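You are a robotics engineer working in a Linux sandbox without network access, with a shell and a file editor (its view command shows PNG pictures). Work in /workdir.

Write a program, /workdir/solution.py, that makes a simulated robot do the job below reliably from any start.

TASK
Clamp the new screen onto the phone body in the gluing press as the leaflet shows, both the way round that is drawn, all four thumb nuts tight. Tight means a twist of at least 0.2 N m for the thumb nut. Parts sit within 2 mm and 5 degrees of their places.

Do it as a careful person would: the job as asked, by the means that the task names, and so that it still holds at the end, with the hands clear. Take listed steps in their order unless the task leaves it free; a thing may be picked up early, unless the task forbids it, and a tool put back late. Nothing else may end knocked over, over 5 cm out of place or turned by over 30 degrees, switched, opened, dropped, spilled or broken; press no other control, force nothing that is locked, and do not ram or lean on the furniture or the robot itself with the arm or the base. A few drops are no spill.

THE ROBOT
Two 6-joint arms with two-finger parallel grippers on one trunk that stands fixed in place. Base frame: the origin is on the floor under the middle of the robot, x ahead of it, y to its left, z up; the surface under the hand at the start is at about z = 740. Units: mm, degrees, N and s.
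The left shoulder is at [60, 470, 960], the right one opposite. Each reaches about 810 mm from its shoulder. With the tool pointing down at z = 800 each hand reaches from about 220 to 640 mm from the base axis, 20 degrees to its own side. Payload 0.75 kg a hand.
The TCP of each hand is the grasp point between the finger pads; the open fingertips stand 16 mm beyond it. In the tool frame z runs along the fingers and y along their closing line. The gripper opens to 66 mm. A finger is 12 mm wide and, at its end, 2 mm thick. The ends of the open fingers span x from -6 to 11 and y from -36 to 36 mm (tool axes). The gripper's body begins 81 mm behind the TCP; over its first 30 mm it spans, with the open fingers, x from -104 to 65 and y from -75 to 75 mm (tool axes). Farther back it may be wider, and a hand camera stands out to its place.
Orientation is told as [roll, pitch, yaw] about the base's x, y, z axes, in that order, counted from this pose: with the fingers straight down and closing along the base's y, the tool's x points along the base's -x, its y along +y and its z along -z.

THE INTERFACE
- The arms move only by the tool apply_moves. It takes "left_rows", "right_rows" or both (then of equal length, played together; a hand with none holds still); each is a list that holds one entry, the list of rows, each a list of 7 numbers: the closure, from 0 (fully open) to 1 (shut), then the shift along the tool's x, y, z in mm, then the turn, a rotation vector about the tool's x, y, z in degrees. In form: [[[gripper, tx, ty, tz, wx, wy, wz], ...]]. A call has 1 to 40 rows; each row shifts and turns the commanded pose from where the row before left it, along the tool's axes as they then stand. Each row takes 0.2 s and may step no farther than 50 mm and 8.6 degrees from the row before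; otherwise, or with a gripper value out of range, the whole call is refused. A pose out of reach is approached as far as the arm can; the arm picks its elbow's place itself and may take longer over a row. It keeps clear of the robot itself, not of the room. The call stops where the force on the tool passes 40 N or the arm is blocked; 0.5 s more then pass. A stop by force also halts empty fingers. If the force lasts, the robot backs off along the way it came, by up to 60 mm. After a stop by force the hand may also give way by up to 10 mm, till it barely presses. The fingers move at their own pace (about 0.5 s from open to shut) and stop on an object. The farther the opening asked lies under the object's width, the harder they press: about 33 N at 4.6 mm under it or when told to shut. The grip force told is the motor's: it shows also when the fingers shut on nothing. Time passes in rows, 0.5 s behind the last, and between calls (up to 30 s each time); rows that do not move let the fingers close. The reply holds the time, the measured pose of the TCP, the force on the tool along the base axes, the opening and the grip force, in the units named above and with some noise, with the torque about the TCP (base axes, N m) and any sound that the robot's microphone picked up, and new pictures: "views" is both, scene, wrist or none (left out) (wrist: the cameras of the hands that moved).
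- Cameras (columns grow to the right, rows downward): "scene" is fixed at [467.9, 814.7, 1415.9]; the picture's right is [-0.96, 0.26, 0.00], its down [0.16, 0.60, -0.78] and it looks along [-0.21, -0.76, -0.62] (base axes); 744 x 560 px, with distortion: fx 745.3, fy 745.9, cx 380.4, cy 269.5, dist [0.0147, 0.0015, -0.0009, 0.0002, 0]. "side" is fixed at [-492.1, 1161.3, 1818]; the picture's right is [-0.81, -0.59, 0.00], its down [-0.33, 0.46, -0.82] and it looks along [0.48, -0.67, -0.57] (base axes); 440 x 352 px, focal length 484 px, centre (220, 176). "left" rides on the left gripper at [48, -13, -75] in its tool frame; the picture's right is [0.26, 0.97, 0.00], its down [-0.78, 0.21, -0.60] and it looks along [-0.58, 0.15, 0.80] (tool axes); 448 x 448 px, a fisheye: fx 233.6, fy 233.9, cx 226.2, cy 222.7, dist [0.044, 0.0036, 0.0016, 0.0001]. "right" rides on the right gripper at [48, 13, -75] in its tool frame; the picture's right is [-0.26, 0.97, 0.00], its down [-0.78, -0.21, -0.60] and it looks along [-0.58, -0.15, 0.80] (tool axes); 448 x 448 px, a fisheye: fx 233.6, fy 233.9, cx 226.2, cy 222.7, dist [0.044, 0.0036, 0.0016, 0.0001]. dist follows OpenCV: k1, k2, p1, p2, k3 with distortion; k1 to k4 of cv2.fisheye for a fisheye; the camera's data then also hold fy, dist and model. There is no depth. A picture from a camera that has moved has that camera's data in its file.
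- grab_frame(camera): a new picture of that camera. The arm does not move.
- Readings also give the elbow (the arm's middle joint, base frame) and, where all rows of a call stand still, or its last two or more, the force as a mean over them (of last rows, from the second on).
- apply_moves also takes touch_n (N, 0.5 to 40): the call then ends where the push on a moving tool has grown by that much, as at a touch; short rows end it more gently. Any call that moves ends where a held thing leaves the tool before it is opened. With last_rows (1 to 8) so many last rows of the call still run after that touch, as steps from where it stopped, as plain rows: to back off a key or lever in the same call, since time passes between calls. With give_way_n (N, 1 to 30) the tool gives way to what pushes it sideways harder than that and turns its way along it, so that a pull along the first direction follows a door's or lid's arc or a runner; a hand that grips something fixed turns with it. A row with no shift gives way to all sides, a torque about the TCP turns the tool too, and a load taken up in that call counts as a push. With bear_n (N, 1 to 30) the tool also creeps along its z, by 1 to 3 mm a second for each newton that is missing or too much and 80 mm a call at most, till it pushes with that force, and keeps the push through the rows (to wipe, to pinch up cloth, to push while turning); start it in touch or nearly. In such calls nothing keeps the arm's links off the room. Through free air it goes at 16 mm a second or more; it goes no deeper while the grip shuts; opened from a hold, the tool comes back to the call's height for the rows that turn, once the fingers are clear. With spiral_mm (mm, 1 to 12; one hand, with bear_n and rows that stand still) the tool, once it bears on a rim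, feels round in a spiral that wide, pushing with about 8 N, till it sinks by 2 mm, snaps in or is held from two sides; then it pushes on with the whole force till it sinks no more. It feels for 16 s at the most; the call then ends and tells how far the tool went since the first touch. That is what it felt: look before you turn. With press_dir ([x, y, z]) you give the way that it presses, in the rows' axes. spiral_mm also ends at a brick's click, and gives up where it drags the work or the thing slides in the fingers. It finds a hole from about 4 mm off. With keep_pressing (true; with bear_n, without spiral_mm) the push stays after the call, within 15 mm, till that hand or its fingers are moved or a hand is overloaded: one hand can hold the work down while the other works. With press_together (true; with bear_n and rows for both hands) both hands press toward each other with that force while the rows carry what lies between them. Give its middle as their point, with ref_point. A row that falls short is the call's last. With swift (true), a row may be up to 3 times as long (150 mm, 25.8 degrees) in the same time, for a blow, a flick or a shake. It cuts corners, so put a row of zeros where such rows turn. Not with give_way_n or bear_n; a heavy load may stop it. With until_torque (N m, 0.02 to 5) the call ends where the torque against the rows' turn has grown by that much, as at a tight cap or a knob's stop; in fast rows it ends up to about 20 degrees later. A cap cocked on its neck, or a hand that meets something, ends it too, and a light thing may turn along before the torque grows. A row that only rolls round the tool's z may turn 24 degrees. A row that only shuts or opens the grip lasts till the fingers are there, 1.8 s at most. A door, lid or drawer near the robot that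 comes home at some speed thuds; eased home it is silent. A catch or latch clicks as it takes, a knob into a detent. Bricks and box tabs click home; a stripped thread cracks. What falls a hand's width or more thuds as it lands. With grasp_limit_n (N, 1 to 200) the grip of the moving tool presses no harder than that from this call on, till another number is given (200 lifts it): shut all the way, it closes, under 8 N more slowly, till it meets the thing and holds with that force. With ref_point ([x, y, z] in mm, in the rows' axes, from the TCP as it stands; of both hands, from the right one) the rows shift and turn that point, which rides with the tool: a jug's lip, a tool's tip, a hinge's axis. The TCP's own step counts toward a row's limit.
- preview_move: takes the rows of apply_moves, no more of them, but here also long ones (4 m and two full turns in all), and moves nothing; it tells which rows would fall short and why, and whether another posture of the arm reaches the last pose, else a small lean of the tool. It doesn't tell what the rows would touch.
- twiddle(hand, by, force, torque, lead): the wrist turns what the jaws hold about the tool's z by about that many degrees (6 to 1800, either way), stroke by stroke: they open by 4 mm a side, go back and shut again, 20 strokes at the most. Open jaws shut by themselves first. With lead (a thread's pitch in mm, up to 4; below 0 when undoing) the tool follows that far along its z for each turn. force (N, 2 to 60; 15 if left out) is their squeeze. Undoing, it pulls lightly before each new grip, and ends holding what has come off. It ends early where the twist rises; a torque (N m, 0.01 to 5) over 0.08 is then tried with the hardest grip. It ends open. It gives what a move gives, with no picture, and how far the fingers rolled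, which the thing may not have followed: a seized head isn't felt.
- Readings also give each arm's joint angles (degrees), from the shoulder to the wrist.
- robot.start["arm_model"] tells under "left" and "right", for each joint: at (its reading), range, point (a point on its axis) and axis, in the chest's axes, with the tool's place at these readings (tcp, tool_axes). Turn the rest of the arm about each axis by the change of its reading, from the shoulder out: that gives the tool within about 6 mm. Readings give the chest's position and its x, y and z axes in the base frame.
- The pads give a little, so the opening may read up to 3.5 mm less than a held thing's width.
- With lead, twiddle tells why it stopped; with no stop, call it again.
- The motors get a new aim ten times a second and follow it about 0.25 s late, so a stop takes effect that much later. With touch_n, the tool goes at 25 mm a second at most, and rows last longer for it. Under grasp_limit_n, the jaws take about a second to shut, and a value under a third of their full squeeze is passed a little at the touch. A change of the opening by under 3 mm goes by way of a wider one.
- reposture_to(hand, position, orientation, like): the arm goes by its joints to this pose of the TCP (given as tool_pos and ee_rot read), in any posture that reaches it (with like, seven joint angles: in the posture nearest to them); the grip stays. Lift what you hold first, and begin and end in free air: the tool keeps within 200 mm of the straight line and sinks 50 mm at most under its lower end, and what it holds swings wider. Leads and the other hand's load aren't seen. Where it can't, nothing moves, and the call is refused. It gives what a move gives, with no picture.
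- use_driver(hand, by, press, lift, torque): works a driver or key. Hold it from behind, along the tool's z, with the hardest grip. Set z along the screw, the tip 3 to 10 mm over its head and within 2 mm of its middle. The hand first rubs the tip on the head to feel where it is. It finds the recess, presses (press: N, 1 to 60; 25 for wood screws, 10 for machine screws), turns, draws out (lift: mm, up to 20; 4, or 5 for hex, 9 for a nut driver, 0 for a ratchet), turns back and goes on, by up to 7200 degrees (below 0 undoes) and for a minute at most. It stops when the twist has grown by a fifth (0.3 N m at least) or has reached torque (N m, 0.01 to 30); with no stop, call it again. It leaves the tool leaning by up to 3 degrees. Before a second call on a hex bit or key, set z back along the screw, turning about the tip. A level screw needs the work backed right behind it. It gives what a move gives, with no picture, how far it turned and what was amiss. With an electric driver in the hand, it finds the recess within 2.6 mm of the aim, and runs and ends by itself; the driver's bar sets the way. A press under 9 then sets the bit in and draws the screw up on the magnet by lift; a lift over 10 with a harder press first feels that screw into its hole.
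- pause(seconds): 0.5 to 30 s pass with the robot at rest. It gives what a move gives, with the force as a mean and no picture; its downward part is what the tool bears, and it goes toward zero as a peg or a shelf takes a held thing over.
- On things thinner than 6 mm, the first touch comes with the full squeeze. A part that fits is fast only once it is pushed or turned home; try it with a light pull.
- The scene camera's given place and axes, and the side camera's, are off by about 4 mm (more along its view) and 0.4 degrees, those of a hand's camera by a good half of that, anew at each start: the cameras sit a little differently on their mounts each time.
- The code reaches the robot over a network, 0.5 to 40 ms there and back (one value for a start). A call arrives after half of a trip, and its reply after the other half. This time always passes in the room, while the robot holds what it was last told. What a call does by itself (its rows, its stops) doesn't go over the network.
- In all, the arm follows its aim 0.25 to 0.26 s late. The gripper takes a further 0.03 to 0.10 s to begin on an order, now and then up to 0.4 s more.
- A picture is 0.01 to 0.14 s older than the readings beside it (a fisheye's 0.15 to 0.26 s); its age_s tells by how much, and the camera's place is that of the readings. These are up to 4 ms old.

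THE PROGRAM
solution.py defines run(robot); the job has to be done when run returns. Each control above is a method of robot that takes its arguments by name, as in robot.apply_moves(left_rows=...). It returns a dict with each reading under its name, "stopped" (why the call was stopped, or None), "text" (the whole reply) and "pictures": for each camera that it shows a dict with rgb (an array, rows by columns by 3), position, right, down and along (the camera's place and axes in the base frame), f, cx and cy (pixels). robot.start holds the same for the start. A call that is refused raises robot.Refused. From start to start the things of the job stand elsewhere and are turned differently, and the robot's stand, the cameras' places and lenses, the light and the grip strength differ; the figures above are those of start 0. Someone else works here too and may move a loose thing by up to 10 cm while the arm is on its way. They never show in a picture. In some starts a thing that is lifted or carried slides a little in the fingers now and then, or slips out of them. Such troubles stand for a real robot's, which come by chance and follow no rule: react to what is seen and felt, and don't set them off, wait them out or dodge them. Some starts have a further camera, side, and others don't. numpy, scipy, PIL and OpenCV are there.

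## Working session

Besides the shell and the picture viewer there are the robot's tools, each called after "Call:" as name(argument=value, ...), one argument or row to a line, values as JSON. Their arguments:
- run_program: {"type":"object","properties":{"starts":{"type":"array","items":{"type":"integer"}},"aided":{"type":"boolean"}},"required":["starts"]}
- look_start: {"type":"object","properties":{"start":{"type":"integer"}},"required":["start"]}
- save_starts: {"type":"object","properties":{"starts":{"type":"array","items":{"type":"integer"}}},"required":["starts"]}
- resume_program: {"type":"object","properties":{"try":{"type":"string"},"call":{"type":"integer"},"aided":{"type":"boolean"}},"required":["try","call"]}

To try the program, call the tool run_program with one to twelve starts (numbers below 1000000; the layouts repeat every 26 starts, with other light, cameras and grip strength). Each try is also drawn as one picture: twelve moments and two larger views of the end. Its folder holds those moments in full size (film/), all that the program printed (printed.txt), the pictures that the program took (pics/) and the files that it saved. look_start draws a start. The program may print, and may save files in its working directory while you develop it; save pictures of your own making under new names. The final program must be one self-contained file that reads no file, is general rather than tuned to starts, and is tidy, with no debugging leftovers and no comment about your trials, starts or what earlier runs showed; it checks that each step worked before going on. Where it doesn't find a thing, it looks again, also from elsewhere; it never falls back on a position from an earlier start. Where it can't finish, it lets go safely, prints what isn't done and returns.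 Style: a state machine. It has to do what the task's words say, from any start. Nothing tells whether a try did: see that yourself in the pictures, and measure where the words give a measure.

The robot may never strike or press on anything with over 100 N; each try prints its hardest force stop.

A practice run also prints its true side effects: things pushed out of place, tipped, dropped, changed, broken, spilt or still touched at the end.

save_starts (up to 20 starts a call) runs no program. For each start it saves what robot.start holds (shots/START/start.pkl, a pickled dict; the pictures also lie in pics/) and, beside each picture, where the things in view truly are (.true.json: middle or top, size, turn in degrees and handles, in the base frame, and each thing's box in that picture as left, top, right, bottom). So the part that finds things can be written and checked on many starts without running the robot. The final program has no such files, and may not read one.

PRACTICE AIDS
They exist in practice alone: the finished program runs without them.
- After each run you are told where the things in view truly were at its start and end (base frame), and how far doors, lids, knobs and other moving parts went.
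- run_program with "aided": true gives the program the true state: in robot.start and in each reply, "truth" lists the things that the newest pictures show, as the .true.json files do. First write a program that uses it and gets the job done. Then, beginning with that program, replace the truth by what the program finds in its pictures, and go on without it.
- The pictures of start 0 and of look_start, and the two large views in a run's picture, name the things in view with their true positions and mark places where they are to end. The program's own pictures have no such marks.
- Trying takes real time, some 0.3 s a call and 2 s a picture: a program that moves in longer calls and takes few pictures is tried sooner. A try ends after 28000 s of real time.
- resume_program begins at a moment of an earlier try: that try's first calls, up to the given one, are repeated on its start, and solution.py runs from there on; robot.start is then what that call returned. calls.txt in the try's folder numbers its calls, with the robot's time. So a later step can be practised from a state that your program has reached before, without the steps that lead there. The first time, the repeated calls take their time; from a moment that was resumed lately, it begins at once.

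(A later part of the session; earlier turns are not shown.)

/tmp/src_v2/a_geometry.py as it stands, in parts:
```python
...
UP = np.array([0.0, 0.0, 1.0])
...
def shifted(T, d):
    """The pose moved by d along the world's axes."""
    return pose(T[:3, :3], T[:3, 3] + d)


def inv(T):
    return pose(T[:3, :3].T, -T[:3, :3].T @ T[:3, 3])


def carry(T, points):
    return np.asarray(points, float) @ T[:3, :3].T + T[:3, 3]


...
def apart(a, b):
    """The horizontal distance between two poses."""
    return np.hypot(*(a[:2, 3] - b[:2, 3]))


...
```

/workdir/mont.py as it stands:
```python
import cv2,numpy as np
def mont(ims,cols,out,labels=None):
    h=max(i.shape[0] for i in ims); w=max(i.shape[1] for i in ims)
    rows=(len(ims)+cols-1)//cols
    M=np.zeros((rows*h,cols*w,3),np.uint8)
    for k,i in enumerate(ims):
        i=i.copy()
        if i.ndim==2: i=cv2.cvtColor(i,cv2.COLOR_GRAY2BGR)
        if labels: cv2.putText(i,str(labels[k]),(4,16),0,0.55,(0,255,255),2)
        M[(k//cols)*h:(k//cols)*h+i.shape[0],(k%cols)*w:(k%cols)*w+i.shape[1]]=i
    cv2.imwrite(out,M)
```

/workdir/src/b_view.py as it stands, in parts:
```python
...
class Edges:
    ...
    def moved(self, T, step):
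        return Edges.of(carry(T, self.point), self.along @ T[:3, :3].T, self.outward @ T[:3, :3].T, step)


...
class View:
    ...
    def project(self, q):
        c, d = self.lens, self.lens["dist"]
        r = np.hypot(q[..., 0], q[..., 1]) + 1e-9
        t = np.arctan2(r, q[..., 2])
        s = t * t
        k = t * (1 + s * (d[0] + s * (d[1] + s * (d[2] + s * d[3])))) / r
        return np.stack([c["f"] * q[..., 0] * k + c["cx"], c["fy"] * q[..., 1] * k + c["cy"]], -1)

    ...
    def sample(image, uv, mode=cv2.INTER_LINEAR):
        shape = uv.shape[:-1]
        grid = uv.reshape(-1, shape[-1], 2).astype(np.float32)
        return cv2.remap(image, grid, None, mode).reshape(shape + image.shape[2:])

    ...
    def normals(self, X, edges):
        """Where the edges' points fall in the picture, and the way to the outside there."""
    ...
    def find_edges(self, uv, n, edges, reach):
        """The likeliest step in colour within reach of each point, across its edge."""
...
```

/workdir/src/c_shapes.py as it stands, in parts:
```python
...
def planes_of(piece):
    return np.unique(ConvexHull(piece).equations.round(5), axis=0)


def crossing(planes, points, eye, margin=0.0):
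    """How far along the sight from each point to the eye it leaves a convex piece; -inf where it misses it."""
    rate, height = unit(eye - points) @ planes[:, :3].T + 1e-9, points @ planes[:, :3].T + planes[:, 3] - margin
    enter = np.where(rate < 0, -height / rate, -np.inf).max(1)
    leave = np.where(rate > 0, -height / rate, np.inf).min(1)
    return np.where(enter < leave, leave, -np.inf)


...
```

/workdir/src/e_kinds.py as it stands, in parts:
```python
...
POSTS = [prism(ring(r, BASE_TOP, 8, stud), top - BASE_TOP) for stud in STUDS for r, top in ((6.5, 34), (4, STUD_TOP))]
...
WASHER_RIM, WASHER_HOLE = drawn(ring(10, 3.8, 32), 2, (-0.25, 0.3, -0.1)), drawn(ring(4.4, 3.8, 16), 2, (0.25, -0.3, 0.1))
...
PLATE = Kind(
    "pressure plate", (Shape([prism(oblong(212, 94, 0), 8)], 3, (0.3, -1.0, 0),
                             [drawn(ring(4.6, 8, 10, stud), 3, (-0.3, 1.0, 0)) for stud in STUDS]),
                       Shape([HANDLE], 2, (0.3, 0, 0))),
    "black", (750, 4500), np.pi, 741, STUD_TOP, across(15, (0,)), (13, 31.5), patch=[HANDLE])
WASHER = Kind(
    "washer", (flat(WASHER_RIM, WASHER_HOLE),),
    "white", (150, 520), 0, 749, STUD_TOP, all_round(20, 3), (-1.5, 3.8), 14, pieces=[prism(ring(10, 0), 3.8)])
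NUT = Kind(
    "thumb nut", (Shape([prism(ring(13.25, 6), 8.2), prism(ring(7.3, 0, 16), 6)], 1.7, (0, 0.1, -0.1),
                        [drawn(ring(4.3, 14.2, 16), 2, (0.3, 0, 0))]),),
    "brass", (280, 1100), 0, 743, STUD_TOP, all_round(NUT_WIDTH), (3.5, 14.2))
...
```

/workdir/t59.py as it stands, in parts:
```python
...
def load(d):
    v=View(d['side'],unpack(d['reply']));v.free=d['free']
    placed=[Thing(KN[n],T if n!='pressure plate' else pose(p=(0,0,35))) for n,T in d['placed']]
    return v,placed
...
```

```bash
cd /workdir && sed -n 270,540p src/i_job.py; cat dev.py; cat st.py
```

```text
        """Bring the open fingers down to a grasp."""
        self.arm.move(shifted(goal, 7 * UP), speed=60)
        self.arm.aim(goal, TIP, across=1.4, lean=2.0, yaw=2.0)
        self.arm.lower(goal, TIP, push=5)

    def lay_down(self):
        """Set the thing on its spot, or else back where it lay, to be taken anew."""
        plan, arm = self.plan, self.arm
        kind, spot = plan.thing.kind, plan.thing.pose if plan.spot is None else plan.spot
        goal, cost = self.planner().best_hold(arm.side, kind, spot, self.hold, plan.width)
        if cost >= NEVER:
            goal = plan.thing.pose @ plan.grasp
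        foot = self.hold[:3, 3]
        self.travel(shifted(goal, 22 * UP))
        arm.move(shifted(goal, 7 * UP), speed=60)
        arm.aim(goal, foot, across=2.5, lean=2.5, yaw=4)
        arm.lower(shifted(goal, -8 * UP), foot, push=5)
        note("   laid at", arm.miss(goal, foot))  # DEV
        T = arm.tool @ self.hold
        thing = Thing(kind, pose(rz(yaw_of(T) * (kind.period > 0)), T[:3, 3]))
        self.let_go(plan.width)
        self.bench.loose.append(thing)
        if self.setbacks >= self.PATIENCE:
            return self.finish
        self.plan = self.best_plan(thing)
        return self.approach if self.plan.cost < NEVER else self.choose

    def let_go(self, width, look=False):
        arm = self.arm
        arm.relax()
        self.hold = None
        arm.jaws(gape(width))
        arm.rise(35, look=look)

    def insert(self):
        """Bring the thing over its place, aim it by eye, and lower it."""
        plan, arm, bench = self.plan, self.arm, self.bench
        kind, planner, place = plan.thing.kind, self.planner(), bench.press @ plan.place.pose
        tool, cost = planner.best_hold(arm.side, kind, shifted(place, 3 * UP), self.hold, plan.width)
        if kind is NUT:
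            tool = next(iter(planner.stroke(arm.side, shifted(place, 3 * UP), self.hold)), tool)
        if cost >= NEVER:
            self.setbacks += 1
            return self.lay_down
        seat = shifted(inv(bench.press) @ tool @ self.hold, -3 * UP)
        goal = lambda z: shifted(bench.press @ seat @ inv(self.hold), (z - seat[2, 3]) * UP)
        self.travel(goal(kind.gate + 25), look=True)
        if not self.see_press(self.see_hold()):
            return self.seek_press
        for _ in range(3):
            arm.move(within_reach(arm.side, goal(kind.gate + 8), REACH + 3), speed=60, look=True)
            self.see_press(self.see_hold())
            lowest = kind.gate if kind is NUT else seat[2, 3] + max(0, 0.7 - carry(inv(self.hold), TIP)[2])
            if self.sink(goal, lowest) and (kind is not NUT or self.catch_thread(goal(lowest))):
                note("   seated", arm.miss(goal(seat[2, 3]), self.hold[:3, 3]))  # DEV
                self.let_go(plan.width, look=True)
                return self.check
            note("   not in", arm.miss(goal(kind.gate), self.hold[:3, 3]))  # DEV
            arm.move(within_reach(arm.side, goal(kind.gate + 18), REACH + 3), speed=60)
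        self.setbacks += 1
        return self.insert if self.setbacks % 2 and self.setbacks < self.PATIENCE else self.lay_down

    def sink(self, goal, lowest):
        """Work the held thing down to its lowest height in the press; goal gives the tool's pose for a height."""
        arm, kind, foot = self.arm, self.plan.thing.kind, self.hold[:3, 3]
        lean, yaw = (2.0, 2.0) if kind.small else (1.2, 0.6)
        coax = lambda T, slack: arm.lower(T, foot, slack) or (arm.feel(T, foot, slack) and arm.lower(T, foot, slack))
        arm.aim(goal(kind.gate), foot, across=1.0, lean=lean, yaw=yaw)
        if kind.gate - lowest < 5 and kind is not WASHER:
            missed = arm.lower(goal(lowest - 4), foot) and kind is NUT
            centred = not missed and arm.aim(goal(lowest), foot, across=0.9, lean=2 * lean, yaw=1.5 * yaw, tries=6)
            return centred or (not missed and np.hypot(*arm.miss(goal(lowest), foot)[:2]) < 1.4)
        if not coax(goal(max(kind.gate - 4, lowest)), 1.0):
            return False
        if kind.gate - lowest > 10:
            arm.move(goal(lowest + 3), speed=30, free=False)
        arm.lower(goal(lowest - 2), foot, push=5)
        return kind is WASHER or arm.miss(goal(lowest), foot)[2] > -1.8 or coax(goal(lowest), 1.8)

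    def catch_thread(self, start):
        """Turn the held nut onto its stud, and try it with a light pull."""
        arm = self.arm
        stroke = self.planner().stroke(arm.side, start @ self.hold, self.hold)
        arm.trace([shifted(T, -5 * UP) for T in stroke], free=False)
        note("   first stroke", len(stroke), arm.miss(start, self.hold[:3, 3])[:3], arm.twist)  # DEV
        height = arm.tool[2, 3]
        arm.rise(12, free=False)
        note("   pulled up", arm.tool[2, 3] - height, arm.opening)  # DEV
        return arm.tool[2, 3] - height < 4 and self.gripping(self.plan.width)

    def seating(self, place, heights):
        """How far a part lies from its place (shift and turn), or None if the present picture does not show it there."""
        kind, view = place.kind, self.see()
        self.see_press(view, place)
        press = self.world.expect(view, "press")[0]
        X0 = press @ place.pose
        view = view.without(press, POSTS if kind not in (WASHER, NUT) else STUD_ENDS * (kind is WASHER), 1)
        play = 2 if kind.period else 0.8
        fit = view.fit(kind, X0, spread(play, play, 4, 1.5, 1.5, 3 if kind.period else 0.01),
                       view.search(kind, [X0], lattice(1.5 * play, play * 0.75, heights)), (4, 3, 2, 2))
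        trace(view, "check", kind, fit, motion_of(inv(X0) @ fit.X))  # DEV
        if fit.share < 0.5 or fit.count < 18:
            return None
        off, level = motion_of(inv(X0) @ fit.X), [0, 1, 5]
        if abs(off[2]) < 2.5 and not kind.small:
            off[level] = np.linalg.solve(fit.info[np.ix_(level, level)] + np.eye(3), (fit.info @ off)[level])
        return off

    def accept(self, place, off):
        """Count a part as placed if it lies no farther than this from its place; tells whether it does."""
        unguided = place.kind is PAD and place.pose[2, 3] > BASE_TOP
        if (off is None or np.hypot(*off[:2]) > (1.6 if unguided else 2.5) or np.linalg.norm(off[3:]) > 4 * DEG
                or off[2] > {NUT: 11, WASHER: 4, BLOCK: 3.5}.get(place.kind, 2.5)):
            return False
        self.bench.placed[place] = Thing(place.kind, place.pose @ motion(off * (1, 1, 0, 0, 0, 1) * unguided))
        self.setbacks = self.surveys = 0
        return True

    def check(self):
        """See that the thing sits in its place, from elsewhere too if need be."""
        place, arm = self.plan.place, self.arm
        for aside in ((0, 0), (-20, 15), (10, -30)):
            if any(aside):
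                arm.closure = 0.0
                self.travel(shifted(arm.tool @ pose(p=(*aside, 0)), 10 * UP), look=True)
            if self.accept(place, self.seating(place, (4, 7, 10) if place.kind is NUT else (0, 3, 6, 9))):
                return self.choose
        self.lost = Thing(place.kind, self.bench.press @ place.pose)
        return self.seek

    # ------------------------------------------------------------ the nuts

    def straddle(self):
        """Bring the open fingers round the nut; gives its hold, its stroke in the press's frame, and its height."""
        bench = self.bench
        side, hold, stroke = self.planner(self.nut).best_stroke(bench.press @ self.nut.pose, self.arm.side)
        note("   stroke of", len(stroke), side, "lean %.0f" % (lean_of(hold) / DEG), self.nut.pose[:2, 3])  # DEV
        if len(stroke) < 3:
            raise Trouble("the thumb nut is out of reach")
        stroke = inv(bench.press) @ stroke
        self.use(side)
        self.arm.closure = 1 - gape(NUT_WIDTH) / WIDE
        self.travel(shifted(bench.press @ stroke[0], 32 * UP), look=True)
        off = self.seating(self.nut, (0, 3, 6, 9))
        height = max(off[2], 0) if off is not None else 0 if self.nut in self.snug else 4
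        self.come_round(shifted(bench.press @ stroke[0], height * UP))
        return hold, stroke, height

    def grip_nut(self, squeeze):
        self.arm.jaws(0, squeeze)
        if not self.gripping(NUT_WIDTH):
            raise Trouble("the fingers missed the thumb nut")

    def screw(self):
        """Run the nut down its stud with a light grip, stroke by stroke, till it is snug."""
        hold, stroke, height = self.straddle()
        arm, arc = self.arm, (len(stroke) - 1) * NOTCH
        fast = stroke[::-3 if lean_of(hold) < 5 * DEG else -2][::-1]
        at = lambda poses: [shifted(self.bench.press @ T, height * UP) for T in poses]
        for k in range(int(11 * 2 * np.pi / arc) + 1):
            self.grip_nut(12)
            note("   grip", arm.opening, arm.miss(at(stroke)[0], TIP))  # DEV
            if arm.trace(at(fast), free=False, swift=True, until_torque=self.SNUG) or arm.twist > self.SNUG:
                break
            note("   turned", arm.twist, arm.lag() / DEG, arm.miss(at(stroke)[-1], TIP)[:3])  # DEV
            height = max(height - PITCH * arc / (2 * np.pi), 0)
            arm.relax()
            arm.jaws(gape(NUT_WIDTH))
            look = (k + 1) % round(4 * np.pi / arc) == 0
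            arm.trace(at(fast)[::-1] + at(stroke[:1]), free=False, swift=True, look=look)
            if look:
                off = self.seating(self.nut, (height - 1.5, height + 1.5))
                height = height if off is None else max(off[2], 0)
            miss = arm.miss(at(stroke)[0], TIP)
            note("   back", height, miss)  # DEV
            if miss[2] > 4:
                self.come_round(at(stroke)[0])
            elif np.hypot(*miss[:2]) > 3 or miss[2] < -2.5:
                arm.aim(at(stroke)[0], TIP, across=2, lean=2.5, yaw=4)
                arm.lower(at(stroke)[0], TIP, slack=1.5, push=5)
        else:
            raise Trouble("the thumb nut does not come to its seat")
        note("   snug", arm.twist, joints(arm.side, arm.read)[5] / DEG)  # DEV
        self.let_go(NUT_WIDTH, look=True)
        off = self.seating(self.nut, (0, 3, 6))
        arm.get_in_step()
        if (height if off is None else off[2]) > 3.5:
            raise Trouble("the thumb nut stuck above its seat")
        self.snug.append(self.nut)
        return self.choose

    def tighten(self):
        """Turn the nut on in small steps with the hardest grip.  If it gives way, the others are tried again."""
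        hold, stroke, _ = self.straddle()
        arm, turned, slack, firm = self.arm, 0.0, 0.0, 0
        self.grip_nut(NUT.squeeze)
        while firm < 4 and arm.twist < self.AIMED and turned < min((len(stroke) - 1) * NOTCH, 120 * DEG):
            step = np.clip((self.AIMED + 0.05 - arm.twist) / 0.12, 1, 4) * DEG
            arm.send([arm.command @ hold @ pose(rz(-step)) @ inv(hold)])
            note("   tighten %.1f" % (turned / DEG), arm.twist, arm.lag() / DEG, joints(arm.side, arm.read)[5] / DEG, arm.opening)  # DEV
            turned, firm = turned + step, firm + (arm.twist > self.TIGHT)
            slack = slack if firm else turned
        twist = arm.twist
        self.let_go(NUT_WIDTH)
        if firm < 4 and twist < self.AIMED:
            self.setbacks += 0.5
            if twist < self.SNUG:
                self.snug.remove(self.nut)
            return self.choose
        self.tightenings += 1
        self.tight = [self.nut] if slack > 12 * DEG and self.tightenings < 12 else self.tight + [self.nut]
        self.setbacks = 0
        return self.choose

    # ------------------------------------------------------------ when something went wrong

    def seek(self):
        """Look for a thing that fell, was moved or lies askew, round where it last was."""
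        bench, lost = self.bench, self.lost
        self.setbacks += 1
        self.arm.closure = 0.0
        for dx, dy in ((-90, 0), (-50, 60), (-110, -70)):
            self.travel(hand_at(max(lost.pose[0, 3] + dx, 230), lost.pose[1, 3] + dy, 885), look=True)
            view = self.see()
            self.see_press(view)
            if bench.gather(view, [lost.kind], (0, 1, 16, 32, 48)):
                break
        for thing, place in itertools.product(list(bench.loose), self.open_places()):
            if thing.kind is place.kind and apart(thing.pose, bench.press @ place.pose) < 12:
                note("   in place?", place.pose[:2, 3])  # DEV
                if self.accept(place, self.seating(place, (4, 7, 10) if place.kind is NUT else (0, 3, 6, 9))):
                    bench.loose.remove(thing)
        return self.choose

    def seek_press(self):
        """With a part in hand, look for the press from higher up; it may have been moved."""
        self.setbacks += 1
        x, y = self.bench.press[:2, 3]
        for dx, dy in ((-110, 0), (-110, 70), (-110, -70)):
            self.travel(hand_at(x + dx, y + dy, 915, 5), look=True)
            if self.see_press(self.see_hold()):
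                return self.insert if self.setbacks < self.PATIENCE else self.lay_down
        return self.lay_down

    def recover(self):
        """Come clear, and go on with what the hand still holds, or look for what it has lost."""
        arm = self.arm
        self.mishaps[arm.side].append(arm.tool)
        if self.hold is not None:
            kind = self.plan.thing.kind
            self.lost = Thing(kind, arm.tool @ self.hold)
            arm.jaws(0, kind.squeeze)
            if self.gripping(self.plan.width) and self.setbacks < self.PATIENCE + 2:
                arm.rise(30)
                arm.get_in_step()
                return self.insert if self.plan.place and self.setbacks < self.PATIENCE else self.lay_down
        lost, self.hold = self.hold is not None, None
        arm.jaws(max(arm.opening + 13, WIDE * (1 - arm.closure)))
        arm.rise(40)
        arm.get_in_step()
        return self.seek if lost else self.choose

    def finish(self):
        """Take both hands clear."""
        self.use(None)


def run(robot):
    Job(robot).run()


# ======== development hooks
import pickle, time, os
np.set_printoptions(precision=2, suppress=True, linewidth=200)
_DEV = {"n": 0, "clock": 0.0, "t0": time.process_time()}


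def note(*a, detail=False, show=False):
    s = "%d %.0fs " % (_DEV["n"], _DEV["clock"]) + " ".join("%.2f" % x if isinstance(x, float) else str(x) for x in a)
    with open("notes.txt", "a") as f:
        f.write(s + "\n")
    if show:
        print(s)


def keep(tag, **data):
    with open("keep.pkl", "ab") as f:
        pickle.dump((tag, _DEV["n"], data), f)


def trace(view, tag, kind, fit, extra=None):
    if tag != "find":
        note("   " + tag, kind.name, "%.2f" % fit.share, fit.count, extra / [1, 1, 1, DEG, DEG, DEG])
    keep("trace", what=tag, kind=kind.name, side=view.side, share=fit.share, count=fit.count, extra=extra, X=fit.X,
         marks=getattr(fit, "debug", (np.zeros((0, 2)), []))[:2])


import io, zlib, base64


def _named():
    named = {"kind " + k.name: k for k in PARTS + (PRESS,)}
    named.update({"place %d %d" % (i, j): p for i, step in enumerate(_ALL_STEPS) for j, p in enumerate(step)})
    named.update({"class " + c.__name__: c for c in (World, Bench, Arm, Thing, Plan)})
    return named


def snapshot(job, state):
    note("STATE", state.__name__)
    ids = {id(v): k for k, v in _named().items()}
    ids[id(job.arms["left"].robot)] = "robot"

    class P(pickle.Pickler):
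        def persistent_id(self, o):
            if isinstance(o, dict) and "pictures" in o and "text" in o:
                return "reply"
            return ids.get(id(o))
    f = io.BytesIO()
    P(f).dump(vars(job))
    with open("snap.pkl", "ab") as g:
        pickle.dump((_DEV["n"], state.__name__, zlib.compress(f.getvalue())), g)


def thaw(job, blob):
    named = dict(_named(), robot=job.arms["left"].robot, reply=job.arms["left"].robot.start)

    class U(pickle.Unpickler):
        def persistent_load(self, k):
            return named[k]
    vars(job).update(U(io.BytesIO(zlib.decompress(blob))).load())


def restore(job):
    pass


class Logged:
    def __init__(self, robot):
        self._r = robot
        self.start = robot.start
        self.Refused = robot.Refused
        self._log("start", {}, robot.start)

    def _log(self, name, kw, o):
        d = {k: v for k, v in o.items() if k != "pictures"}
        d["pictures"] = {k: dict({a: b for a, b in p.items() if a != "rgb"}, png=cv2.imencode(".png", p["rgb"])[1]) for k, p in o["pictures"].items()}
        d["call"] = (name, kw)
        _DEV["clock"] = o.get("clock", _DEV["clock"])
        with open("log.pkl", "ab") as f:
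            pickle.dump(d, f)

    def __getattr__(self, name):
        def call(**kw):
            o = getattr(self._r, name)(**kw)
            _DEV["n"] += 1
            self._log(name, kw, o)
            return o
        return call


_run = run


def run(robot):
    try:
        _run(Logged(robot))
    finally:
        print("cpu %.0f s" % (time.process_time() - _DEV["t0"]))
# stat.py RUNGLOB: one line per carry
import re,glob,sys
for f in sorted(glob.glob('/workdir/runs/%s/notes.txt'%sys.argv[1])):
    out=[];cur=None;t0=0
    for l in open(f):
        w=l.split();t=int(w[1][:-1])
        if w[2]=='plan': kind=re.match(r'[a-z ]+',' '.join(w[3:])).group().split()[-1][:3];side='L' if ' left ' in l else 'R';lean=re.search(r'lean (\d+)',l).group(1)
        if w[2]=='STATE':
            s=w[3]
            if s=='grasp': out.append('\n' *0+' | %d %s%s%s:'%(int(w[0]),kind,side,lean))
            elif s in('lay_down','seek','survey','recover','seek_press','screw','tighten','drag'): out.append(' '+s.upper()[:6]+('@%s'%w[0] if s not in('lay_down',) else ''))
        elif w[2]=='feel': out.append('f')
        elif w[2]=='not' : out.append('X')
        elif w[2]=='seated': out.append('v')
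        elif w[2]=='first': out.append('s')
        elif w[2]=='TROUBLE': out.append(' !'+' '.join(w[4:9]))
    print(f.split('/')[-2],'%ds'%t,''.join(out));print()
```

```bash
cd /workdir && python st.py '016*'; grep -n "plan thumb" runs/016_start21/notes.txt | head -3; awk '/plan thumb/{f=1} f' runs/016_start21/notes.txt | cut -c1-150 | sed -n 1,95p
```

```text
016_start21 1826s  SURVEY@2 | 11 bloR0:v | 33 bloL7:v | 59 bloR7:v | 81 bloR7: LAY_DO | 102 bloL0:v | 128 padL0:v | 148 bodL0:v | 167 scrL0:v SEEK@187 | 189 scrL0:v | 210 padL7:v | 228 plaL0:v | 249 wasR0: LAY_DO | 267 wasL0:v | 298 wasR0:ffffXffffXffffXffffXv | 376 wasR7:v | 398 wasL21:ffffXffffXffffXffffXffffXffffX LAY_DO | 494 wasL21:ffffXfXffffXffffXffffXffffX LAY_DO | 593 wasL21:fv SEEK@618 SEEK@622 SEEK@626 SEEK@630 | 634 wasL7:fv | 662 nutR0: LAY_DO | 680 nutL0:sv SCREW@702 | 742 nutR0: LAY_DO | 764 nutL0:sv SCREW@789 | 830 nutR0:sv SCREW@860 | 900 nutR14:sv SCREW@921 TIGHTE@1002 TIGHTE@1027 TIGHTE@1055 TIGHTE@1070 TIGHTE@1093 TIGHTE@1104 TIGHTE@1116

016_start24 986s  SURVEY@2 | 12 bloL0:v | 35 bloL7:v | 61 bloR14:v | 84 bloR21:v | 110 padL0:fv | 135 bodL0:fv | 160 scrL0:v | 182 padL7:v | 204 plaL0: !pressure plate is not where RECOVE@205 | 208 plaL0:v | 232 wasR7:v | 253 wasL14:v | 275 wasR14:v | 296 wasL21:v | 318 nutL14:sv SCREW@340 | 381 nutR14:sv SCREW@400 !left arm was stopped: stopped RECOVE@442 SCREW@445 !right arm was stopped: stopped RECOVE@459 !right arm was stopped: stopped RECOVE@463 !right arm was stopped: stopped RECOVE@467 !right arm was stopped: stopped RECOVE@471 !right arm was stopped: stopped RECOVE@475 | 479 nutR33: SEEK_P@492 LAY_DO !thumb nut is out of RECOVE@504 | 507 nutR21: !thumb nut is not where RECOVE@508 | 511 nutR27: SEEK_P@521 LAY_DO | 535 nutR33: SEEK_P@547 SEEK_P@550 LAY_DO

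016_start3 1344s  SURVEY@2 | 11 bloR0:v | 31 bloR7:v | 53 bloR27:ffffXfv SURVEY@99 SURVEY@107 | 118 bloL33:v | 138 padL7:v | 158 bodL7:fv | 183 scrL7:v | 202 padL7:v SURVEY@222 SURVEY@229 SURVEY@237 | 247 plaL7:v | 269 wasR7: !washer is not in the RECOVE@274 SEEK@277 | 279 wasR7: LAY_DO | 296 wasL0:v | 320 wasR0:v SEEK@346 | 350 wasR7: SEEK_P@359v SURVEY@372 SURVEY@380 SURVEY@388 | 397 wasR27: !washer is not where it RECOVE@398 | 401 wasR27: !right arm was stopped: stopped RECOVE@409 | 413 wasR7: LAY_DO | 430 wasL0:v | 454 nutR0:XXsXXsXsX LAY_DO | 575 nutR0: SEEK_P@584 SEEK_P@586XXsv SEEK@629 | 631 nutR0: SEEK_P@640 SEEK_P@642 SEEK_P@644 SEEK_P@646 SEEK_P@648 SEEK_P@650 SEEK_P@652 LAY_DO

932:660 1009s plan thumb nut [ 275.54 -213.07  741.15] right cost 0.7 lean 0 width 26 place [ 92.  -34.3]
935:662 1015s plan thumb nut [ 277.5  -211.27  741.77] right cost 7.1 lean 0 width 26 spot [277.19   3.34]
953:678 1033s plan thumb nut [278.7    4.2  740.43] left cost 0.7 lean 0 width 26 place [-92.   34.3]
660 1009s plan thumb nut [ 275.54 -213.07  741.15] right cost 0.7 lean 0 width 26 place [ 92.  -34.3]
660 1009s STATE approach
662 1015s    found off by [1.96 1.8  0.62] lean 0
662 1015s plan thumb nut [ 277.5  -211.27  741.77] right cost 7.1 lean 0 width 26 spot [277.19   3.34]
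662 1015s STATE grasp
663 1017s    follow thumb nut 0.77 57 [-0.01 -0.1   0.48  0.07 -0.04 -0.01]
664 1018s    aim 0 [ 2.75  1.97 -0.    0.93 -0.88 -0.35] height 6.6
665 1019s    aim 1 [ 1.08  0.85  0.    0.44 -0.58 -0.06] height 5.7
665 1019s    lower: left 5.7 pushed 0.0 [-1.12 -1.7 ]
666 1020s    lower: left 1.1 pushed 0.0 [-0.05 -0.51]
667 1021s    lower: left -0.3 pushed 0.0 [0.56 0.01]
668 1022s    gripped 25.00 [ 0.58  0.01  0.35  0.07 -0.29 -0.07]
669 1023s    hold thumb nut 0.90 43 [-0.33 -0.42  2.05  0.15 -0.12 -0.  ]
669 1023s STATE lay_down
671 1026s    aim 0 [ 3.16  2.93  0.    1.02 -0.8  -0.17] height 5.8
672 1027s    aim 1 [ 0.49  0.29  0.    0.34 -0.4  -0.28] height 5.9
672 1027s    lower: left 13.9 pushed 0.0 [-0.44 -1.74]
673 1028s    lower: left 10.0 pushed 0.0 [-0.83 -1.75]
674 1029s    lower: left 8.5 pushed 2.5 [-1.42 -0.93]
675 1030s    lower: left 8.5 pushed 6.5 [-1.5  -0.87]
675 1030s    laid at [-1.5  -0.87 -0.46  0.12  0.13 -0.2 ]
678 1033s plan thumb nut [278.7    4.2  740.43] left cost 0.7 lean 0 width 26 place [-92.   34.3]
678 1033s STATE approach
680 1040s    found off by [ 0.12 -2.59  0.08] lean 0
680 1040s plan thumb nut [278.81   1.61 740.51] left cost 0.7 lean 0 width 26 place [-92.  -34.3]
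680 1040s STATE grasp
681 1042s    follow thumb nut 0.91 67 [ 0.2   0.54 -0.17 -0.23  0.09 -0.03]
682 1043s    aim 0 [ 1.46 -3.02  0.   -0.8  -0.26  0.03] height 6.9
683 1044s    aim 1 [ 0.47 -1.46  0.   -0.45 -0.09  0.04] height 5.3
684 1045s    aim 2 [ 0.41 -1.49  0.   -0.48  0.01  0.04] height 5.1
685 1046s    aim 3 [0.33 0.5  0.   0.09 0.1  0.05] height 4.7
685 1046s    lower: left 4.7 pushed 0.0 [-0.44  2.34]
686 1046s    lower: left -0.1 pushed 0.0 [ 0.76 -0.2 ]
687 1047s    gripped 24.00 [ 0.76 -0.19  0.12  0.06  0.01  0.06]
688 1049s    hold thumb nut 1.00 45 [ 0.44 -0.49  0.57  0.82  0.54  0.  ]
688 1049s STATE insert
689 1056s    hold thumb nut 0.89 40 [-0.13  0.12  0.6  -0.56 -0.33 -0.01]
689 1056s    follow press 0.59 201 [ 0.2   0.98 -0.15  0.17 -0.09  0.13]
690 1057s    hold thumb nut 0.87 39 [-0.19  0.02  0.56 -0.72 -0.4  -0.02]
690 1057s    follow press 0.63 207 [ 0.22 -0.13 -0.09 -0.08 -0.09 -0.01]
690 1057s    aim 0 [ 1.71 -1.81  0.   -1.76 -1.15 -0.09] height 10.0
691 1058s    aim 1 [ 0.85 -1.46  0.   -1.32 -0.91 -0.33] height 8.1
692 1059s    aim 2 [-0.12 -0.54  0.   -0.96 -0.72 -0.33] height 8.1
692 1059s    lower: left 12.1 pushed 0.0 [-2.12  1.44]
693 1060s    lower: left 8.0 pushed 0.0 [-0.7   0.35]
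694 1061s    lower: left 5.6 pushed 0.0 [-0.3   0.44]
695 1062s    lower: left 5.5 pushed 3.9 [-0.26  0.43]
696 1063s    lower: left 5.5 pushed 7.9 [-0.37  0.53]
696 1063s    aim 0 [ 0.02  0.15  0.   -0.88 -0.72 -0.32] height 1.5
698 1073s    first stroke 44 [-1.52  0.73  4.06] 0.01
699 1074s    pulled up 0.81 23.90
699 1074s    seated [  0.77   0.51  -4.45  -0.12  -0.15 -37.97]
702 1077s STATE check
702 1077s    follow press 0.68 310 [-0.04 -0.8  -1.19 -0.4   0.18  0.39]
702 1077s    check thumb nut 0.78 58 [ 0.11 -0.23  8.29 -0.06  0.07 -0.  ]
702 1077s STATE choose
702 1077s STATE screw
702 1077s    stroke of 44 left lean 0 [-92.  -34.3]
704 1090s    follow press 0.63 203 [-0.02 -0.19 -0.67 -0.01  0.01  0.44]
704 1090s    check thumb nut 0.78 58 [-0.04 -0.58  7.1   0.23  0.15 -0.  ]
705 1092s    aim 0 [ 0.62 -1.07  0.   -0.59 -0.55 -0.28] height 7.7
705 1092s    lower: left 7.7 pushed 0.0 [-1.23  0.78]
706 1093s    lower: left 3.2 pushed 0.0 [ 0.36 -0.15]
707 1094s    lower: left 2.7 pushed 2.2 [ 0.88 -0.37]
708 1094s    lower: left -1.3 pushed 0.0 [ 2.22 -1.75]
709 1096s    grip 25.30 [ 2.06 -1.94  1.47 -0.54 -0.65 -0.3 ]
710 1101s    turned 0.04 [-0.21 -3.09  0.41 -0.12  0.32  0.09] [ 2.21 -0.59  2.79]
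713 1106s    back 5.98 [-1.14 -1.77  0.41  0.03  0.1  -0.24]
714 1108s    grip 24.70 [ 0.9   0.58  0.32  0.13 -0.07 -0.04]
715 1114s    turned 0.05 [-0.2  -2.81  0.28 -0.16  0.48  0.18] [ 1.12 -0.06  0.91]
718 1119s    follow press 0.65 197 [-0.04 -0.26 -0.3  -0.01 -0.04  0.31]
718 1119s    check thumb nut 0.80 55 [ 0.28 -0.54  4.72  0.04  0.25 -0.  ]
718 1119s    back 4.72 [-2.4  -1.86 -0.34  0.08  0.2  -0.06]
718 1119s    aim 0 [-2.31 -1.95  0.    0.05  0.17 -0.06] height 0.3
719 1120s    aim 1 [-0.69 -0.21  0.   -0.02  0.2  -0.14] height 0.5
719 1120s    lower: left 0.5 pushed 0.0 [-0.83 -0.07]
720 1122s    grip 25.20 [ 0.61  0.96 -0.83  0.08  0.16  0.05]
721 1126s    turned 0.05 [-0.27 -2.74  0.19 -0.26  0.59  0.18] [ 1.03 -0.22  0.83]
724 1131s    back 3.60 [-1.57 -2.11  0.    0.09  0.14 -0.25]
725 1133s    grip 24.80 [ 1.17  0.64  0.01  0.19 -0.04  0.05]
726 1138s    turned 0.03 [-0.14 -3.02  0.45 -0.23  0.37  0.4 ] [1.28 0.23 1.87]
729 1144s    follow press 0.65 194 [-0.06 -0.38  0.09 -0.01 -0.1   0.27]
729 1144s    check thumb nut 0.77 55 [ 0.32 -0.52  2.64  0.14  0.3  -0.  ]
729 1144s    back 2.64 [-1.64 -1.55 -0.22 -0.04  0.1   0.18]
730 1146s    grip 24.80 [ 0.5   0.61 -0.22  0.09 -0.02  0.33]
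731 1151s    turned 0.07 [-0.2  -2.8   0.15 -0.32  0.7   0.1 ] [1.31 0.05 1.32]
734 1156s    back 1.52 [-1.21 -0.77 -0.37  0.02  0.01 -0.26]
735 1158s    grip 25.10 [ 0.84  1.17 -0.66  0.12 -0.17 -0.16]
736 1162s    stopped stopped in row 13 (left hand): the torque grew by the amount asked; the commanded pose is now the measured one
736 1162s    snug -0.17 91.60
739 1165s    follow press 0.63 189 [-0.52 -0.66 -0.15 -0.13  0.05  0.33]
739 1165s    check thumb nut 0.93 69 [-0.07 -0.22  0.96  0.13 -0.15  0.  ]
740 1166s STATE choose
740 1166s plan thumb nut [ 506.2 -118.4  741. ] right cost 0.7 lean 0 width 26 place [ 92.  -34.3]
740 1166s STATE approach
```

```bash
cd /workdir && cat fw.py show.py t59.py; nproc; free -g | head -2
```

```text
import glob,pickle,sys,time,os
for _f in sorted(glob.glob('/workdir/src/[a-z]_*.py')): exec(compile(open(_f).read(),_f,'exec'))
from mont import mont
np.set_printoptions(precision=2,suppress=True,linewidth=180)
def draw(v,sc=2,crop=None,gam=.7):
    im=(255*(v.lens['rgb'][:,:,::-1]/255.)**gam).astype(np.uint8)
    im=cv2.resize(im,None,fx=sc,fy=sc,interpolation=cv2.INTER_CUBIC)
    uv,ok=v.debug[:2]
    for u,a in zip(uv,ok): cv2.circle(im,tuple(((u+.5)*sc*16-8).astype(int)),14,(0,255,0) if a else (0,0,255),-1,cv2.LINE_AA,4)
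    if crop:
        c=((uv.min(0)+uv.max(0))/2*sc).astype(int);r=int(crop*sc)
        im=cv2.copyMakeBorder(im,r,r,r,r,0)[c[1]:c[1]+2*r,c[0]:c[0]+2*r]
    return im
def rect(v,X,z,x0,x1,y0,y1,s,gam=.8):
    xs,ys=np.meshgrid(np.arange(x0,x1,1/s),np.arange(y1,y0,-1/s))
    uv=v.project(carry(X,np.stack([xs,ys,xs*0+z],-1)))
    im=View.sample(np.ascontiguousarray(v.lens['rgb'][:,:,::-1]),uv,cv2.INTER_CUBIC)
    return (255*(im/255.)**gam).astype(np.uint8)
def note(*a,**k): pass
def keep(*a,**k): pass
def stream(p):
    out=[]
    with open(p,'rb') as f:
        while True:
            try: out.append(pickle.load(f))
            except (EOFError,pickle.UnpicklingError): return out
def unpack(o):
    for p in o['pictures'].values():
        if 'rgb' not in p: p['rgb']=cv2.imdecode(p['png'],1)
    return o
def log(run): return stream(glob.glob(f'/workdir/runs/{run}')[0]+'/log.pkl')
TRACE=[]
def trace(view,tag,kind,fit,extra=None): TRACE.append((tag,kind.name,fit.share,fit.count,extra,getattr(fit,'debug',(np.zeros((0,2)),[]))[:2]))
def overlay(rgb,marks,sc=1.4):
    im=cv2.resize((255*(rgb[:,:,::-1]/255.)**.7).astype(np.uint8),None,fx=sc,fy=sc,interpolation=cv2.INTER_CUBIC)
    for uv,ok,txt in marks:
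        for u,a in zip(uv,ok): cv2.circle(im,tuple(((u+.5)*sc*16-8).astype(int)),10,(0,255,0) if a else (0,0,255),-1,cv2.LINE_AA,4)
        if len(uv): cv2.putText(im,txt,tuple(np.maximum(uv.min(0)*sc,(0,12)).astype(int)),0,.42,(255,0,255),1,cv2.LINE_AA)
    return im
NAME={'corner block':BLOCK,'silicone pad':PAD,'phone body':BODY,'new screen':SCREEN,'pressure plate':PLATE,'nylon washer':WASHER,'thumb nut':NUT,'press base':PRESS}
def mapimg(B):
    H=B.heights();im=np.dstack([B.floor*90,np.clip((H-740)*2,0,255),B.paper*90]).astype(np.uint8)
    for t in B.loose: cv2.putText(im,t.kind.name.split()[-1][:2]+'%.1f'%t.merit,cells(t.pose[:3,3]).tolist(),0,.35,(255,255,255))
    return im[100:620,30:400]
import io,zlib,base64
_ALL_STEPS=STEPS
_src=open('/workdir/dev.py').read()
exec(_src[_src.index('def _named'):_src.index('def snapshot')]+_src[_src.index('def thaw'):_src.index('def restore')])
class _R: pass
def snaps(run): return stream(glob.glob(f'/workdir/runs/{run}')[0]+'/snap.pkl')
def job_at(run,n,state=None,L=None):
    L=L or log(run);S=[s for s in snaps(run) if s[0]<=n and state in (None,s[1])][-1]
    r=_R();r.start=unpack(L[0]);J=Job(r);thaw(J,S[2]);return J
# show.py run n n n ... [-z]: pictures at these calls with the fits traced there
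exec(open('fw.py').read())
args=[a for a in sys.argv[1:] if not a.startswith('-')]
run=args[0];L=log(run);K=stream(glob.glob(f'runs/{run}')[0]+'/keep.pkl') if glob.glob(f'runs/{run}/keep.pkl') else []
ims=[]
for n in map(int,args[1:]):
    o=unpack(L[n])
    for side,p in o['pictures'].items():
        if side not in HANDS:
            ims.append(cv2.resize(p['rgb'][:,:,::-1],(627,627)));continue
        marks=[(*d['marks'],'%s %.2f %s'%(d['what'],d['share'],'%.2f'%d['extra'] if d['what']=='find' else '')) for t,k,d in K if k==n and t=='trace' and d['side']==side and '-n' not in sys.argv]
        if '-z' in sys.argv:
            im=overlay(p['rgb'],marks,3)[3*90:3*299,3*120:3*329].copy()
        else: im=overlay(p['rgb'],marks)
        cv2.putText(im,str(n),(5,20),0,.7,(0,255,255),2);ims.append(im)
c=3 if len(ims)>4 else 2 if len(ims)>1 else 1
while len(ims)%c: ims.append(ims[0]*0)
cv2.imwrite('v/s.png',np.vstack([np.hstack(ims[i:i+c]) for i in range(0,len(ims),c)]))
exec(open('fw.py').read())
D=pickle.load(open('glass.pkl','rb'))
KN={k.name:k for k in PARTS}
STUD_TIP=[drawn(ring(3.7,STUD_TOP,12,s),2,0) for s in STUDS]
def classes(placed,eye):
    glass=pose(p=(0,0,35))
    solids = [(None, planes_of(post)) for post in POSTS]
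    solids += [(t, planes_of(carry(t.pose, piece))) for t in placed for piece in (t.kind.patch if t.kind is PLATE else t.kind.pieces)]
    pane=planes_of(carry(glass, PLATE.pieces[0]))
    bare, dimmed = (crossing(pane, BASE_RIM.point, eye, margin) for margin in (1.5, -1.5))
    I=np.eye(4)
    P=[('bare',None,BASE_RIM[bare<0]),('dim',None,BASE_RIM[dimmed>0].moved(I,(0,1.2,0))),('arrow',None,BASE_MARK.moved(I,(0,.35,0)))]
    top=drawn(oblong(212,94,43),5,(0,-.8,0));hit=top.point+(top.point-eye)*(29/(eye[2]-43))
    over=(np.abs(hit[:,0])<108)&(np.abs(hit[:,1])<53);off=(np.abs(hit[:,0])>112)|(np.abs(hit[:,1])>57)
    near=((eye-top.point)*top.outward).sum(1)>0
    P+=[('top/base',None,top[over&~near]),('top/table',None,top[off&~near]),('top near',None,top[near]),('bottom near',None,top[near].moved(pose(p=(0,0,-8)),(0,-.8,0)))]
    for t in placed:
        e=carry(inv(t.pose),eye)
        if t.kind is BLOCK: P.append(('block',t,UNDER_GLASS[BLOCK][0][0](e).moved(t.pose,(.9,0,0))))
        if t.kind is PAD: P.append(('pad',t,UNDER_GLASS[PAD][0][0](e).moved(t.pose,(0,.45,0))))
        if t.kind is PLATE: P.append(('handle',t,Shape([HANDLE],4,0)(e).moved(t.pose,(.3,0,0))))
        if t.kind is WASHER:
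            P.append(('washer',t,WASHER_RIM.moved(t.pose,(0,.55,0))))
    P+=[('tip',None,Edges.join(STUD_TIP).moved(I,(-.2,0,0)))]
    return [(c,part[np.all([crossing(planes, part.point, eye, 1.0) < 3.5 for t, planes in solids if t is None or t is not owner], 0)]) for c,owner,part in P if len(part.point)]
def load(d):
    v=View(d['side'],unpack(d['reply']));v.free=d['free']
    placed=[Thing(KN[n],T if n!='pressure plate' else pose(p=(0,0,35))) for n,T in d['placed']]
    return v,placed
if __name__=='__main__':
  out=[]
  for d in D:
    if any(n=='thumb nut' for n,_ in d['placed']) and d['run']=='016_start24' and d['n']>420: continue
    v,placed=load(d)
    model=lambda eye:Edges.join([p for c,p in classes(placed,eye) if c in('bare','arrow','top/base','pad','handle','washer')])
    X0=d['X0'];S=d['S']+spread(3,3,1,.5,.5,1.5)
    E=model(inv(X0)[:3,3]);m=lambda eye:E
    best=None
    for a in (-1.5,0,1.5):
        X=v.search(m,[X0@pose(rz(a*DEG))],lattice(6,1.5,(-1.5,0,1.5)))
        f=v.fit(m,X0,S,X,(4,3,2,2))
        if best is None or f.count>best.count: best=f
    f=v.fit(model,X0,S,best.X,(2,2))
    d['G']=f.X;d['gshare']=f.share;d['gcount']=f.count
    out.append(d)
    for p in d['reply']['pictures'].values(): p.pop('rgb')
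  pickle.dump(out,open('glass2.pkl','wb'))
  for run in sorted({d['run'] for d in out}): print(run,np.array([d['gshare'] for d in out if d['run']==run]).round(1))
2
               total        used        free      shared  buff/cache   available
Mem:               3           0           3           0           0           3
```

```bash
cd /workdir && cat runs/016_start21/printed.txt | tail -3; awk '/STATE tighten/{f=1} f' runs/016_start21/notes.txt | grep -E "tighten|follow press|stroke of" | sed -E 's/\[[^]]*\] (-?[0-9.]+ [0-9.]+)$/\1/' | awk '{ if ($3=="tighten") printf "%s:%s/%s ", $4,$5,$7; else printf "\n%s\n", $0 }' | cut -c1-900
```

```text
cpu 154 s

1002 1671s STATE tighten

1002 1671s    stroke of 22 right lean 7 [92.  34.3]

1003 1677s    follow press 0.69 231 [-1.17 -1.42 -0.24 -0.12  0.   -0.23]
0.0:0.24/25.90 3.0:0.22/25.90 4.3:0.21/25.90 5.8:0.18/25.90 7.4:0.15/25.90 9.2:0.11/25.80 11.3:0.09/25.40 13.7:0.06/25.70 16.3:-0.00/25.30 19.2:-0.10/24.40 22.5:0.04/23.90 26.5:0.18/23.90 29.5:0.25/24.10 31.3:0.26/24.10 32.6:0.26/24.10 33.8:0.28/24.10 34.9:0.27/24.10 
1027 1696s STATE tighten

1027 1696s    stroke of 44 left lean 0 [-92.  -34.3]

1029 1706s    follow press 0.55 163 [ 0.39 -2.93 -0.85 -0.35 -0.16  0.17]
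0.0:0.23/25.70 3.3:0.27/25.70 4.7:0.27/25.70 5.8:0.23/25.70 6.9:0.23/25.80 8.3:0.24/25.80 9.7:0.26/25.80 11.1:0.22/25.80 12.2:0.21/25.80 13.7:0.18/25.80 15.3:0.15/25.70 17.2:0.13/25.60 19.3:0.07/25.70 21.5:0.04/24.90 24.3:-0.15/24.50 27.3:0.08/24.50 31.3:0.21/24.40 34.0:0.26/24.10 
1055 1727s STATE tighten

1055 1727s    stroke of 44 left lean 0 [-92.   34.3]

1056 1730s    follow press 0.61 225 [-0.17 -2.88 -1.19  0.02  0.18  0.01]
0.0:0.27/25.80 3.1:0.26/25.80 4.2:0.25/25.80 5.4:0.27/25.80 6.6:0.24/25.90 7.7:0.26/25.90 
1070 1742s STATE tighten

1070 1742s    stroke of 44 right lean 0 [ 92.  -34.3]

1073 1757s    follow press 0.44 129 [-0.2  -0.96  0.56  0.   -0.02 -0.03]
0.0:0.13/25.90 2.9:0.10/25.60 5.2:-0.04/25.10 7.7:0.07/25.00 11.3:-0.03/24.30 14.1:0.07/24.50 17.7:0.18/24.20 20.4:0.21/24.20 22.2:0.26/24.20 23.8:0.26/24.20 25.0:0.29/24.20 26.1:0.30/24.20 
1093 1774s STATE tighten

1093 1774s    stroke of 22 right lean 7 [92.  34.3]

1094 1778s    follow press 0.70 225 [-0.52 -0.98 -0.47  0.03 -0.11 -0.18]
0.0:0.29/25.50 2.7:0.34/25.50 3.7:0.26/25.60 4.7:0.35/25.60 
1104 1788s STATE tighten

1104 1788s    stroke of 44 left lean 0 [-92.  -34.3]

1106 1799s    follow press 0.58 169 [ 0.43 -2.58 -0.38 -0.33 -0.19  0.19]
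0.0:0.36/25.30 
1116 1808s STATE tighten

1116 1808s    stroke of 44 left lean 0 [-92.   34.3]

1117 1810s    follow press 0.61 218 [-0.24 -1.58 -1.45  0.14  0.13 -0.1 ]
0.0:0.35/25.10 2.9:0.31/25.30 3.9:0.32/25.30 4.9:0.20/25.40 5.9:0.30/25.40 
```

```bash
cd /workdir && awk '$1>=400 && $1<=446' runs/016_start24/notes.txt | cut -c1-170 | grep -v "lower:"
```

```text
400 660s STATE check
400 660s    follow press 0.43 124 [ 0.91 -4.42 -0.67 -0.76  0.   -0.38]
400 660s    check thumb nut 0.93 69 [ 0.36 -0.63  7.03  0.62  0.3  -0.  ]
400 660s STATE choose
400 660s STATE screw
400 660s    stroke of 44 left lean 0 [ 92.  -34.3]
402 670s    follow press 0.51 128 [ 2.28 -5.03  0.04 -0.79 -0.06  0.04]
402 670s    check thumb nut 0.76 56 [ 0.37 -0.9   7.01  0.42  0.47 -0.  ]
403 672s    aim 0 [ 0.08 -1.98  0.   -0.66 -0.43 -0.15] height 4.7
404 672s    aim 1 [ 0.31 -1.69  0.   -0.69 -0.41 -0.05] height 3.9
405 673s    aim 2 [ 0.37 -1.66  0.   -0.59 -0.45 -0.07] height 3.0
406 674s    aim 3 [ 0.47 -1.52  0.   -0.58 -0.46 -0.07] height 2.9
407 675s    aim 4 [ 0.45  1.39  0.    0.2  -0.18 -0.15] height 1.4
409 678s    grip 25.30 [ 1.47  1.    0.85  0.04 -0.29 -0.26]
410 681s    turned 0.01 [ 0.34 -0.72 -0.6   0.01 -0.22  0.61] [2.01 1.56 1.54]
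413 687s    back 5.89 [ 3.44 -2.53  8.03 -0.67 -0.87  0.35]
414 688s    aim 0 [ 1.89 -0.48  0.   -0.33 -0.67  0.11] height -0.9
415 688s    aim 1 [ 1.33  0.17  0.   -0.23 -0.58  0.11] height -0.1
416 690s    grip 24.40 [ 3.12  2.79 -1.77 -0.26 -0.18  0.51]
417 693s    turned 0.02 [ 0.55 -0.78 -0.01  0.06 -0.27  0.75] [ 2.73  2.37 -0.56]
420 699s    follow press 0.49 144 [ 1.98 -3.57 -0.23 -0.32 -0.31 -0.07]
420 699s    check thumb nut 0.69 43 [ 0.47 -0.69  5.18  0.42  0.68 -0.  ]
420 699s    back 5.18 [-4.54 -2.98  1.5  -0.66  0.27  0.06]
420 699s    aim 0 [-4.92 -2.65  0.   -0.54  0.37  0.05] height -1.5
421 700s    aim 1 [-0.39 -1.66  0.   -0.6  -0.23 -0.32] height -2.5
422 702s    grip 25.60 [ 1.24 -2.36  2.35 -0.85 -0.51 -0.09]
423 707s    turned 0.02 [ 0.25 -1.93 -0.46 -0.04 -0.97  0.67] [ 6.28 -1.37  3.02]
426 712s    back 4.06 [-1.01 -2.9   4.29 -0.36 -0.33 -0.04]
427 713s    aim 0 [ 0.01 -0.7   0.   -0.38 -0.48 -0.05] height 2.7
430 717s    grip 26.20 [ 4.14  2.43 -0.16 -0.34 -0.46  0.32]
431 721s    turned -0.04 [ 0.63 -1.96 -0.45 -0.04 -0.16  0.28] [4.56 1.65 0.64]
434 727s    follow press 0.47 137 [ 1.76 -4.09 -0.61 -0.47 -0.48 -0.3 ]
434 727s    check thumb nut 0.70 44 [ 0.56 -0.91  3.75  0.53  0.51 -0.  ]
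434 727s    back 3.75 [-4.56 -2.14  0.88 -0.37  0.31 -0.32]
434 727s    aim 0 [-4.78 -1.94  0.   -0.29  0.37 -0.32] height -0.9
435 728s    aim 1 [-0.51  0.32  0.   -0.41  0.05 -0.31] height -0.7
436 730s    grip 24.50 [ 1.18  1.01  0.65 -0.28 -0.27 -0.3 ]
437 734s    turned 0.00 [ 0.06 -2.2  -0.14 -0.22 -0.65  0.45] [ 3.23 -0.17  1.36]
440 740s    back 2.63 [ 1.57  1.35  0.53  0.11 -0.11  0.31]
441 741s    grip 25.60 [-2.2  -1.8   0.13  0.1  -0.13 -0.48]
442 744s    stopped stopped in row 5 (left hand): the held thing left the tool; the commanded pose is now the measured one
442 744s TROUBLE the left arm was stopped: stopped in row 5 (left hand): the held thing left the tool; the commanded pose is now the measured one
442 744s STATE recover
445 746s STATE choose
445 746s STATE screw
445 746s    stroke of 44 left lean 0 [ 92.  -34.3]
446 750s    follow press 0.43 113 [ 4.86  0.17 -0.68  0.42 -0.92  0.6 ]
446 750s    check thumb nut 0.84 62 [ 1.33  1.35  1.46 -0.66  1.01 -0.  ]
```

```bash
cd /workdir && cp -r src /tmp/src_v3 && cat > t61.py <<'EOF'
exec(open('t59.py').read().split("if __name__")[0])
D=pickle.load(open('glass2.pkl','rb'))
print(len(D),{r:sum(d['run']==r for d in D) for r in {d['run'] for d in D}})
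import collections
res=collections.defaultdict(list)
for d in D:
    if d['gshare']<0.6: continue
    v,placed=load(d);X=d['G'];eye=inv(X)[:3,3]
    solids=[(None,planes_of(p)) for p in POSTS]+[(t,planes_of(carry(t.pose,p))) for t in placed for p in (t.kind.patch if t.kind is PLATE else t.kind.pieces)]
    C=[]
    for t in placed:
        if t.kind is WASHER:
            if any(u.kind is NUT and apart(u.pose,t.pose)<5 for u in placed): continue
            for st in ((0,.55,0),(-.25,.3,-.1),(-.15,.3,0),(-.3,0,0),(-.15,.15,0)): C.append((('washer',st),t,WASHER_RIM.moved(t.pose,st)))
        if t.kind is NUT:
            e=NUT(carry(inv(t.pose),eye))
            for dz in (0,1):
              for st in ((0,.1,-.1),(0,.2,-.2)): C.append((('nut',dz,st),t,NUT.shapes[0](carry(inv(t.pose),eye))[:-16].moved(shifted(t.pose,dz*UP),st)))
    for c,owner,E in C:
        E=E[np.all([crossing(pl,E.point,eye,1.0)<3.5 for t,pl in solids if t is None or (t is not owner and not (owner.kind is NUT and t.kind is WASHER))],0)]
        if not len(E.point): continue
        E=E[v.sample(v.free,v.project(carry(X,E.point)),cv2.INTER_NEAREST)>0]
        if len(E.point)<2: continue
        uv,n=v.normals(X,E);tg,f=v.find_edges(uv,n,E,3);m=((tg-uv)*n).sum(1)
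        res[c]+=list(zip(f,m))
for c,r in res.items():
    f,m=np.array(r).T;f=f>0
    print(c,len(f),'agree %.2f wrong %.2f median %.2f'%((f&(abs(m)<.8)).mean(),(f&(abs(m)>=.8)).mean(),np.median(m[f])))
EOF
python t61.py
```

```text
300 {'014_start3': 45, '014_start24': 30, '016_start3': 43, '014_start8': 39, '014_start16': 11, '014_start13': 35, '014_start21': 21, '016_start24': 20, '016_start21': 56}
('washer', (0, 0.55, 0)) 6611 agree 0.47 wrong 0.38 median 0.57
('washer', (-0.25, 0.3, -0.1)) 6611 agree 0.64 wrong 0.31 median 0.30
('washer', (-0.15, 0.3, 0)) 6611 agree 0.62 wrong 0.31 median 0.32
('washer', (-0.3, 0, 0)) 6611 agree 0.64 wrong 0.26 median 0.21
('washer', (-0.15, 0.15, 0)) 6611 agree 0.62 wrong 0.27 median 0.27
('nut', 0, (0, 0.1, -0.1)) 1868 agree 0.32 wrong 0.38 median -0.07
('nut', 0, (0, 0.2, -0.2)) 1868 agree 0.37 wrong 0.42 median -0.02
('nut', 1, (0, 0.1, -0.1)) 1861 agree 0.29 wrong 0.41 median -0.09
('nut', 1, (0, 0.2, -0.2)) 1861 agree 0.34 wrong 0.46 median -0.13
```

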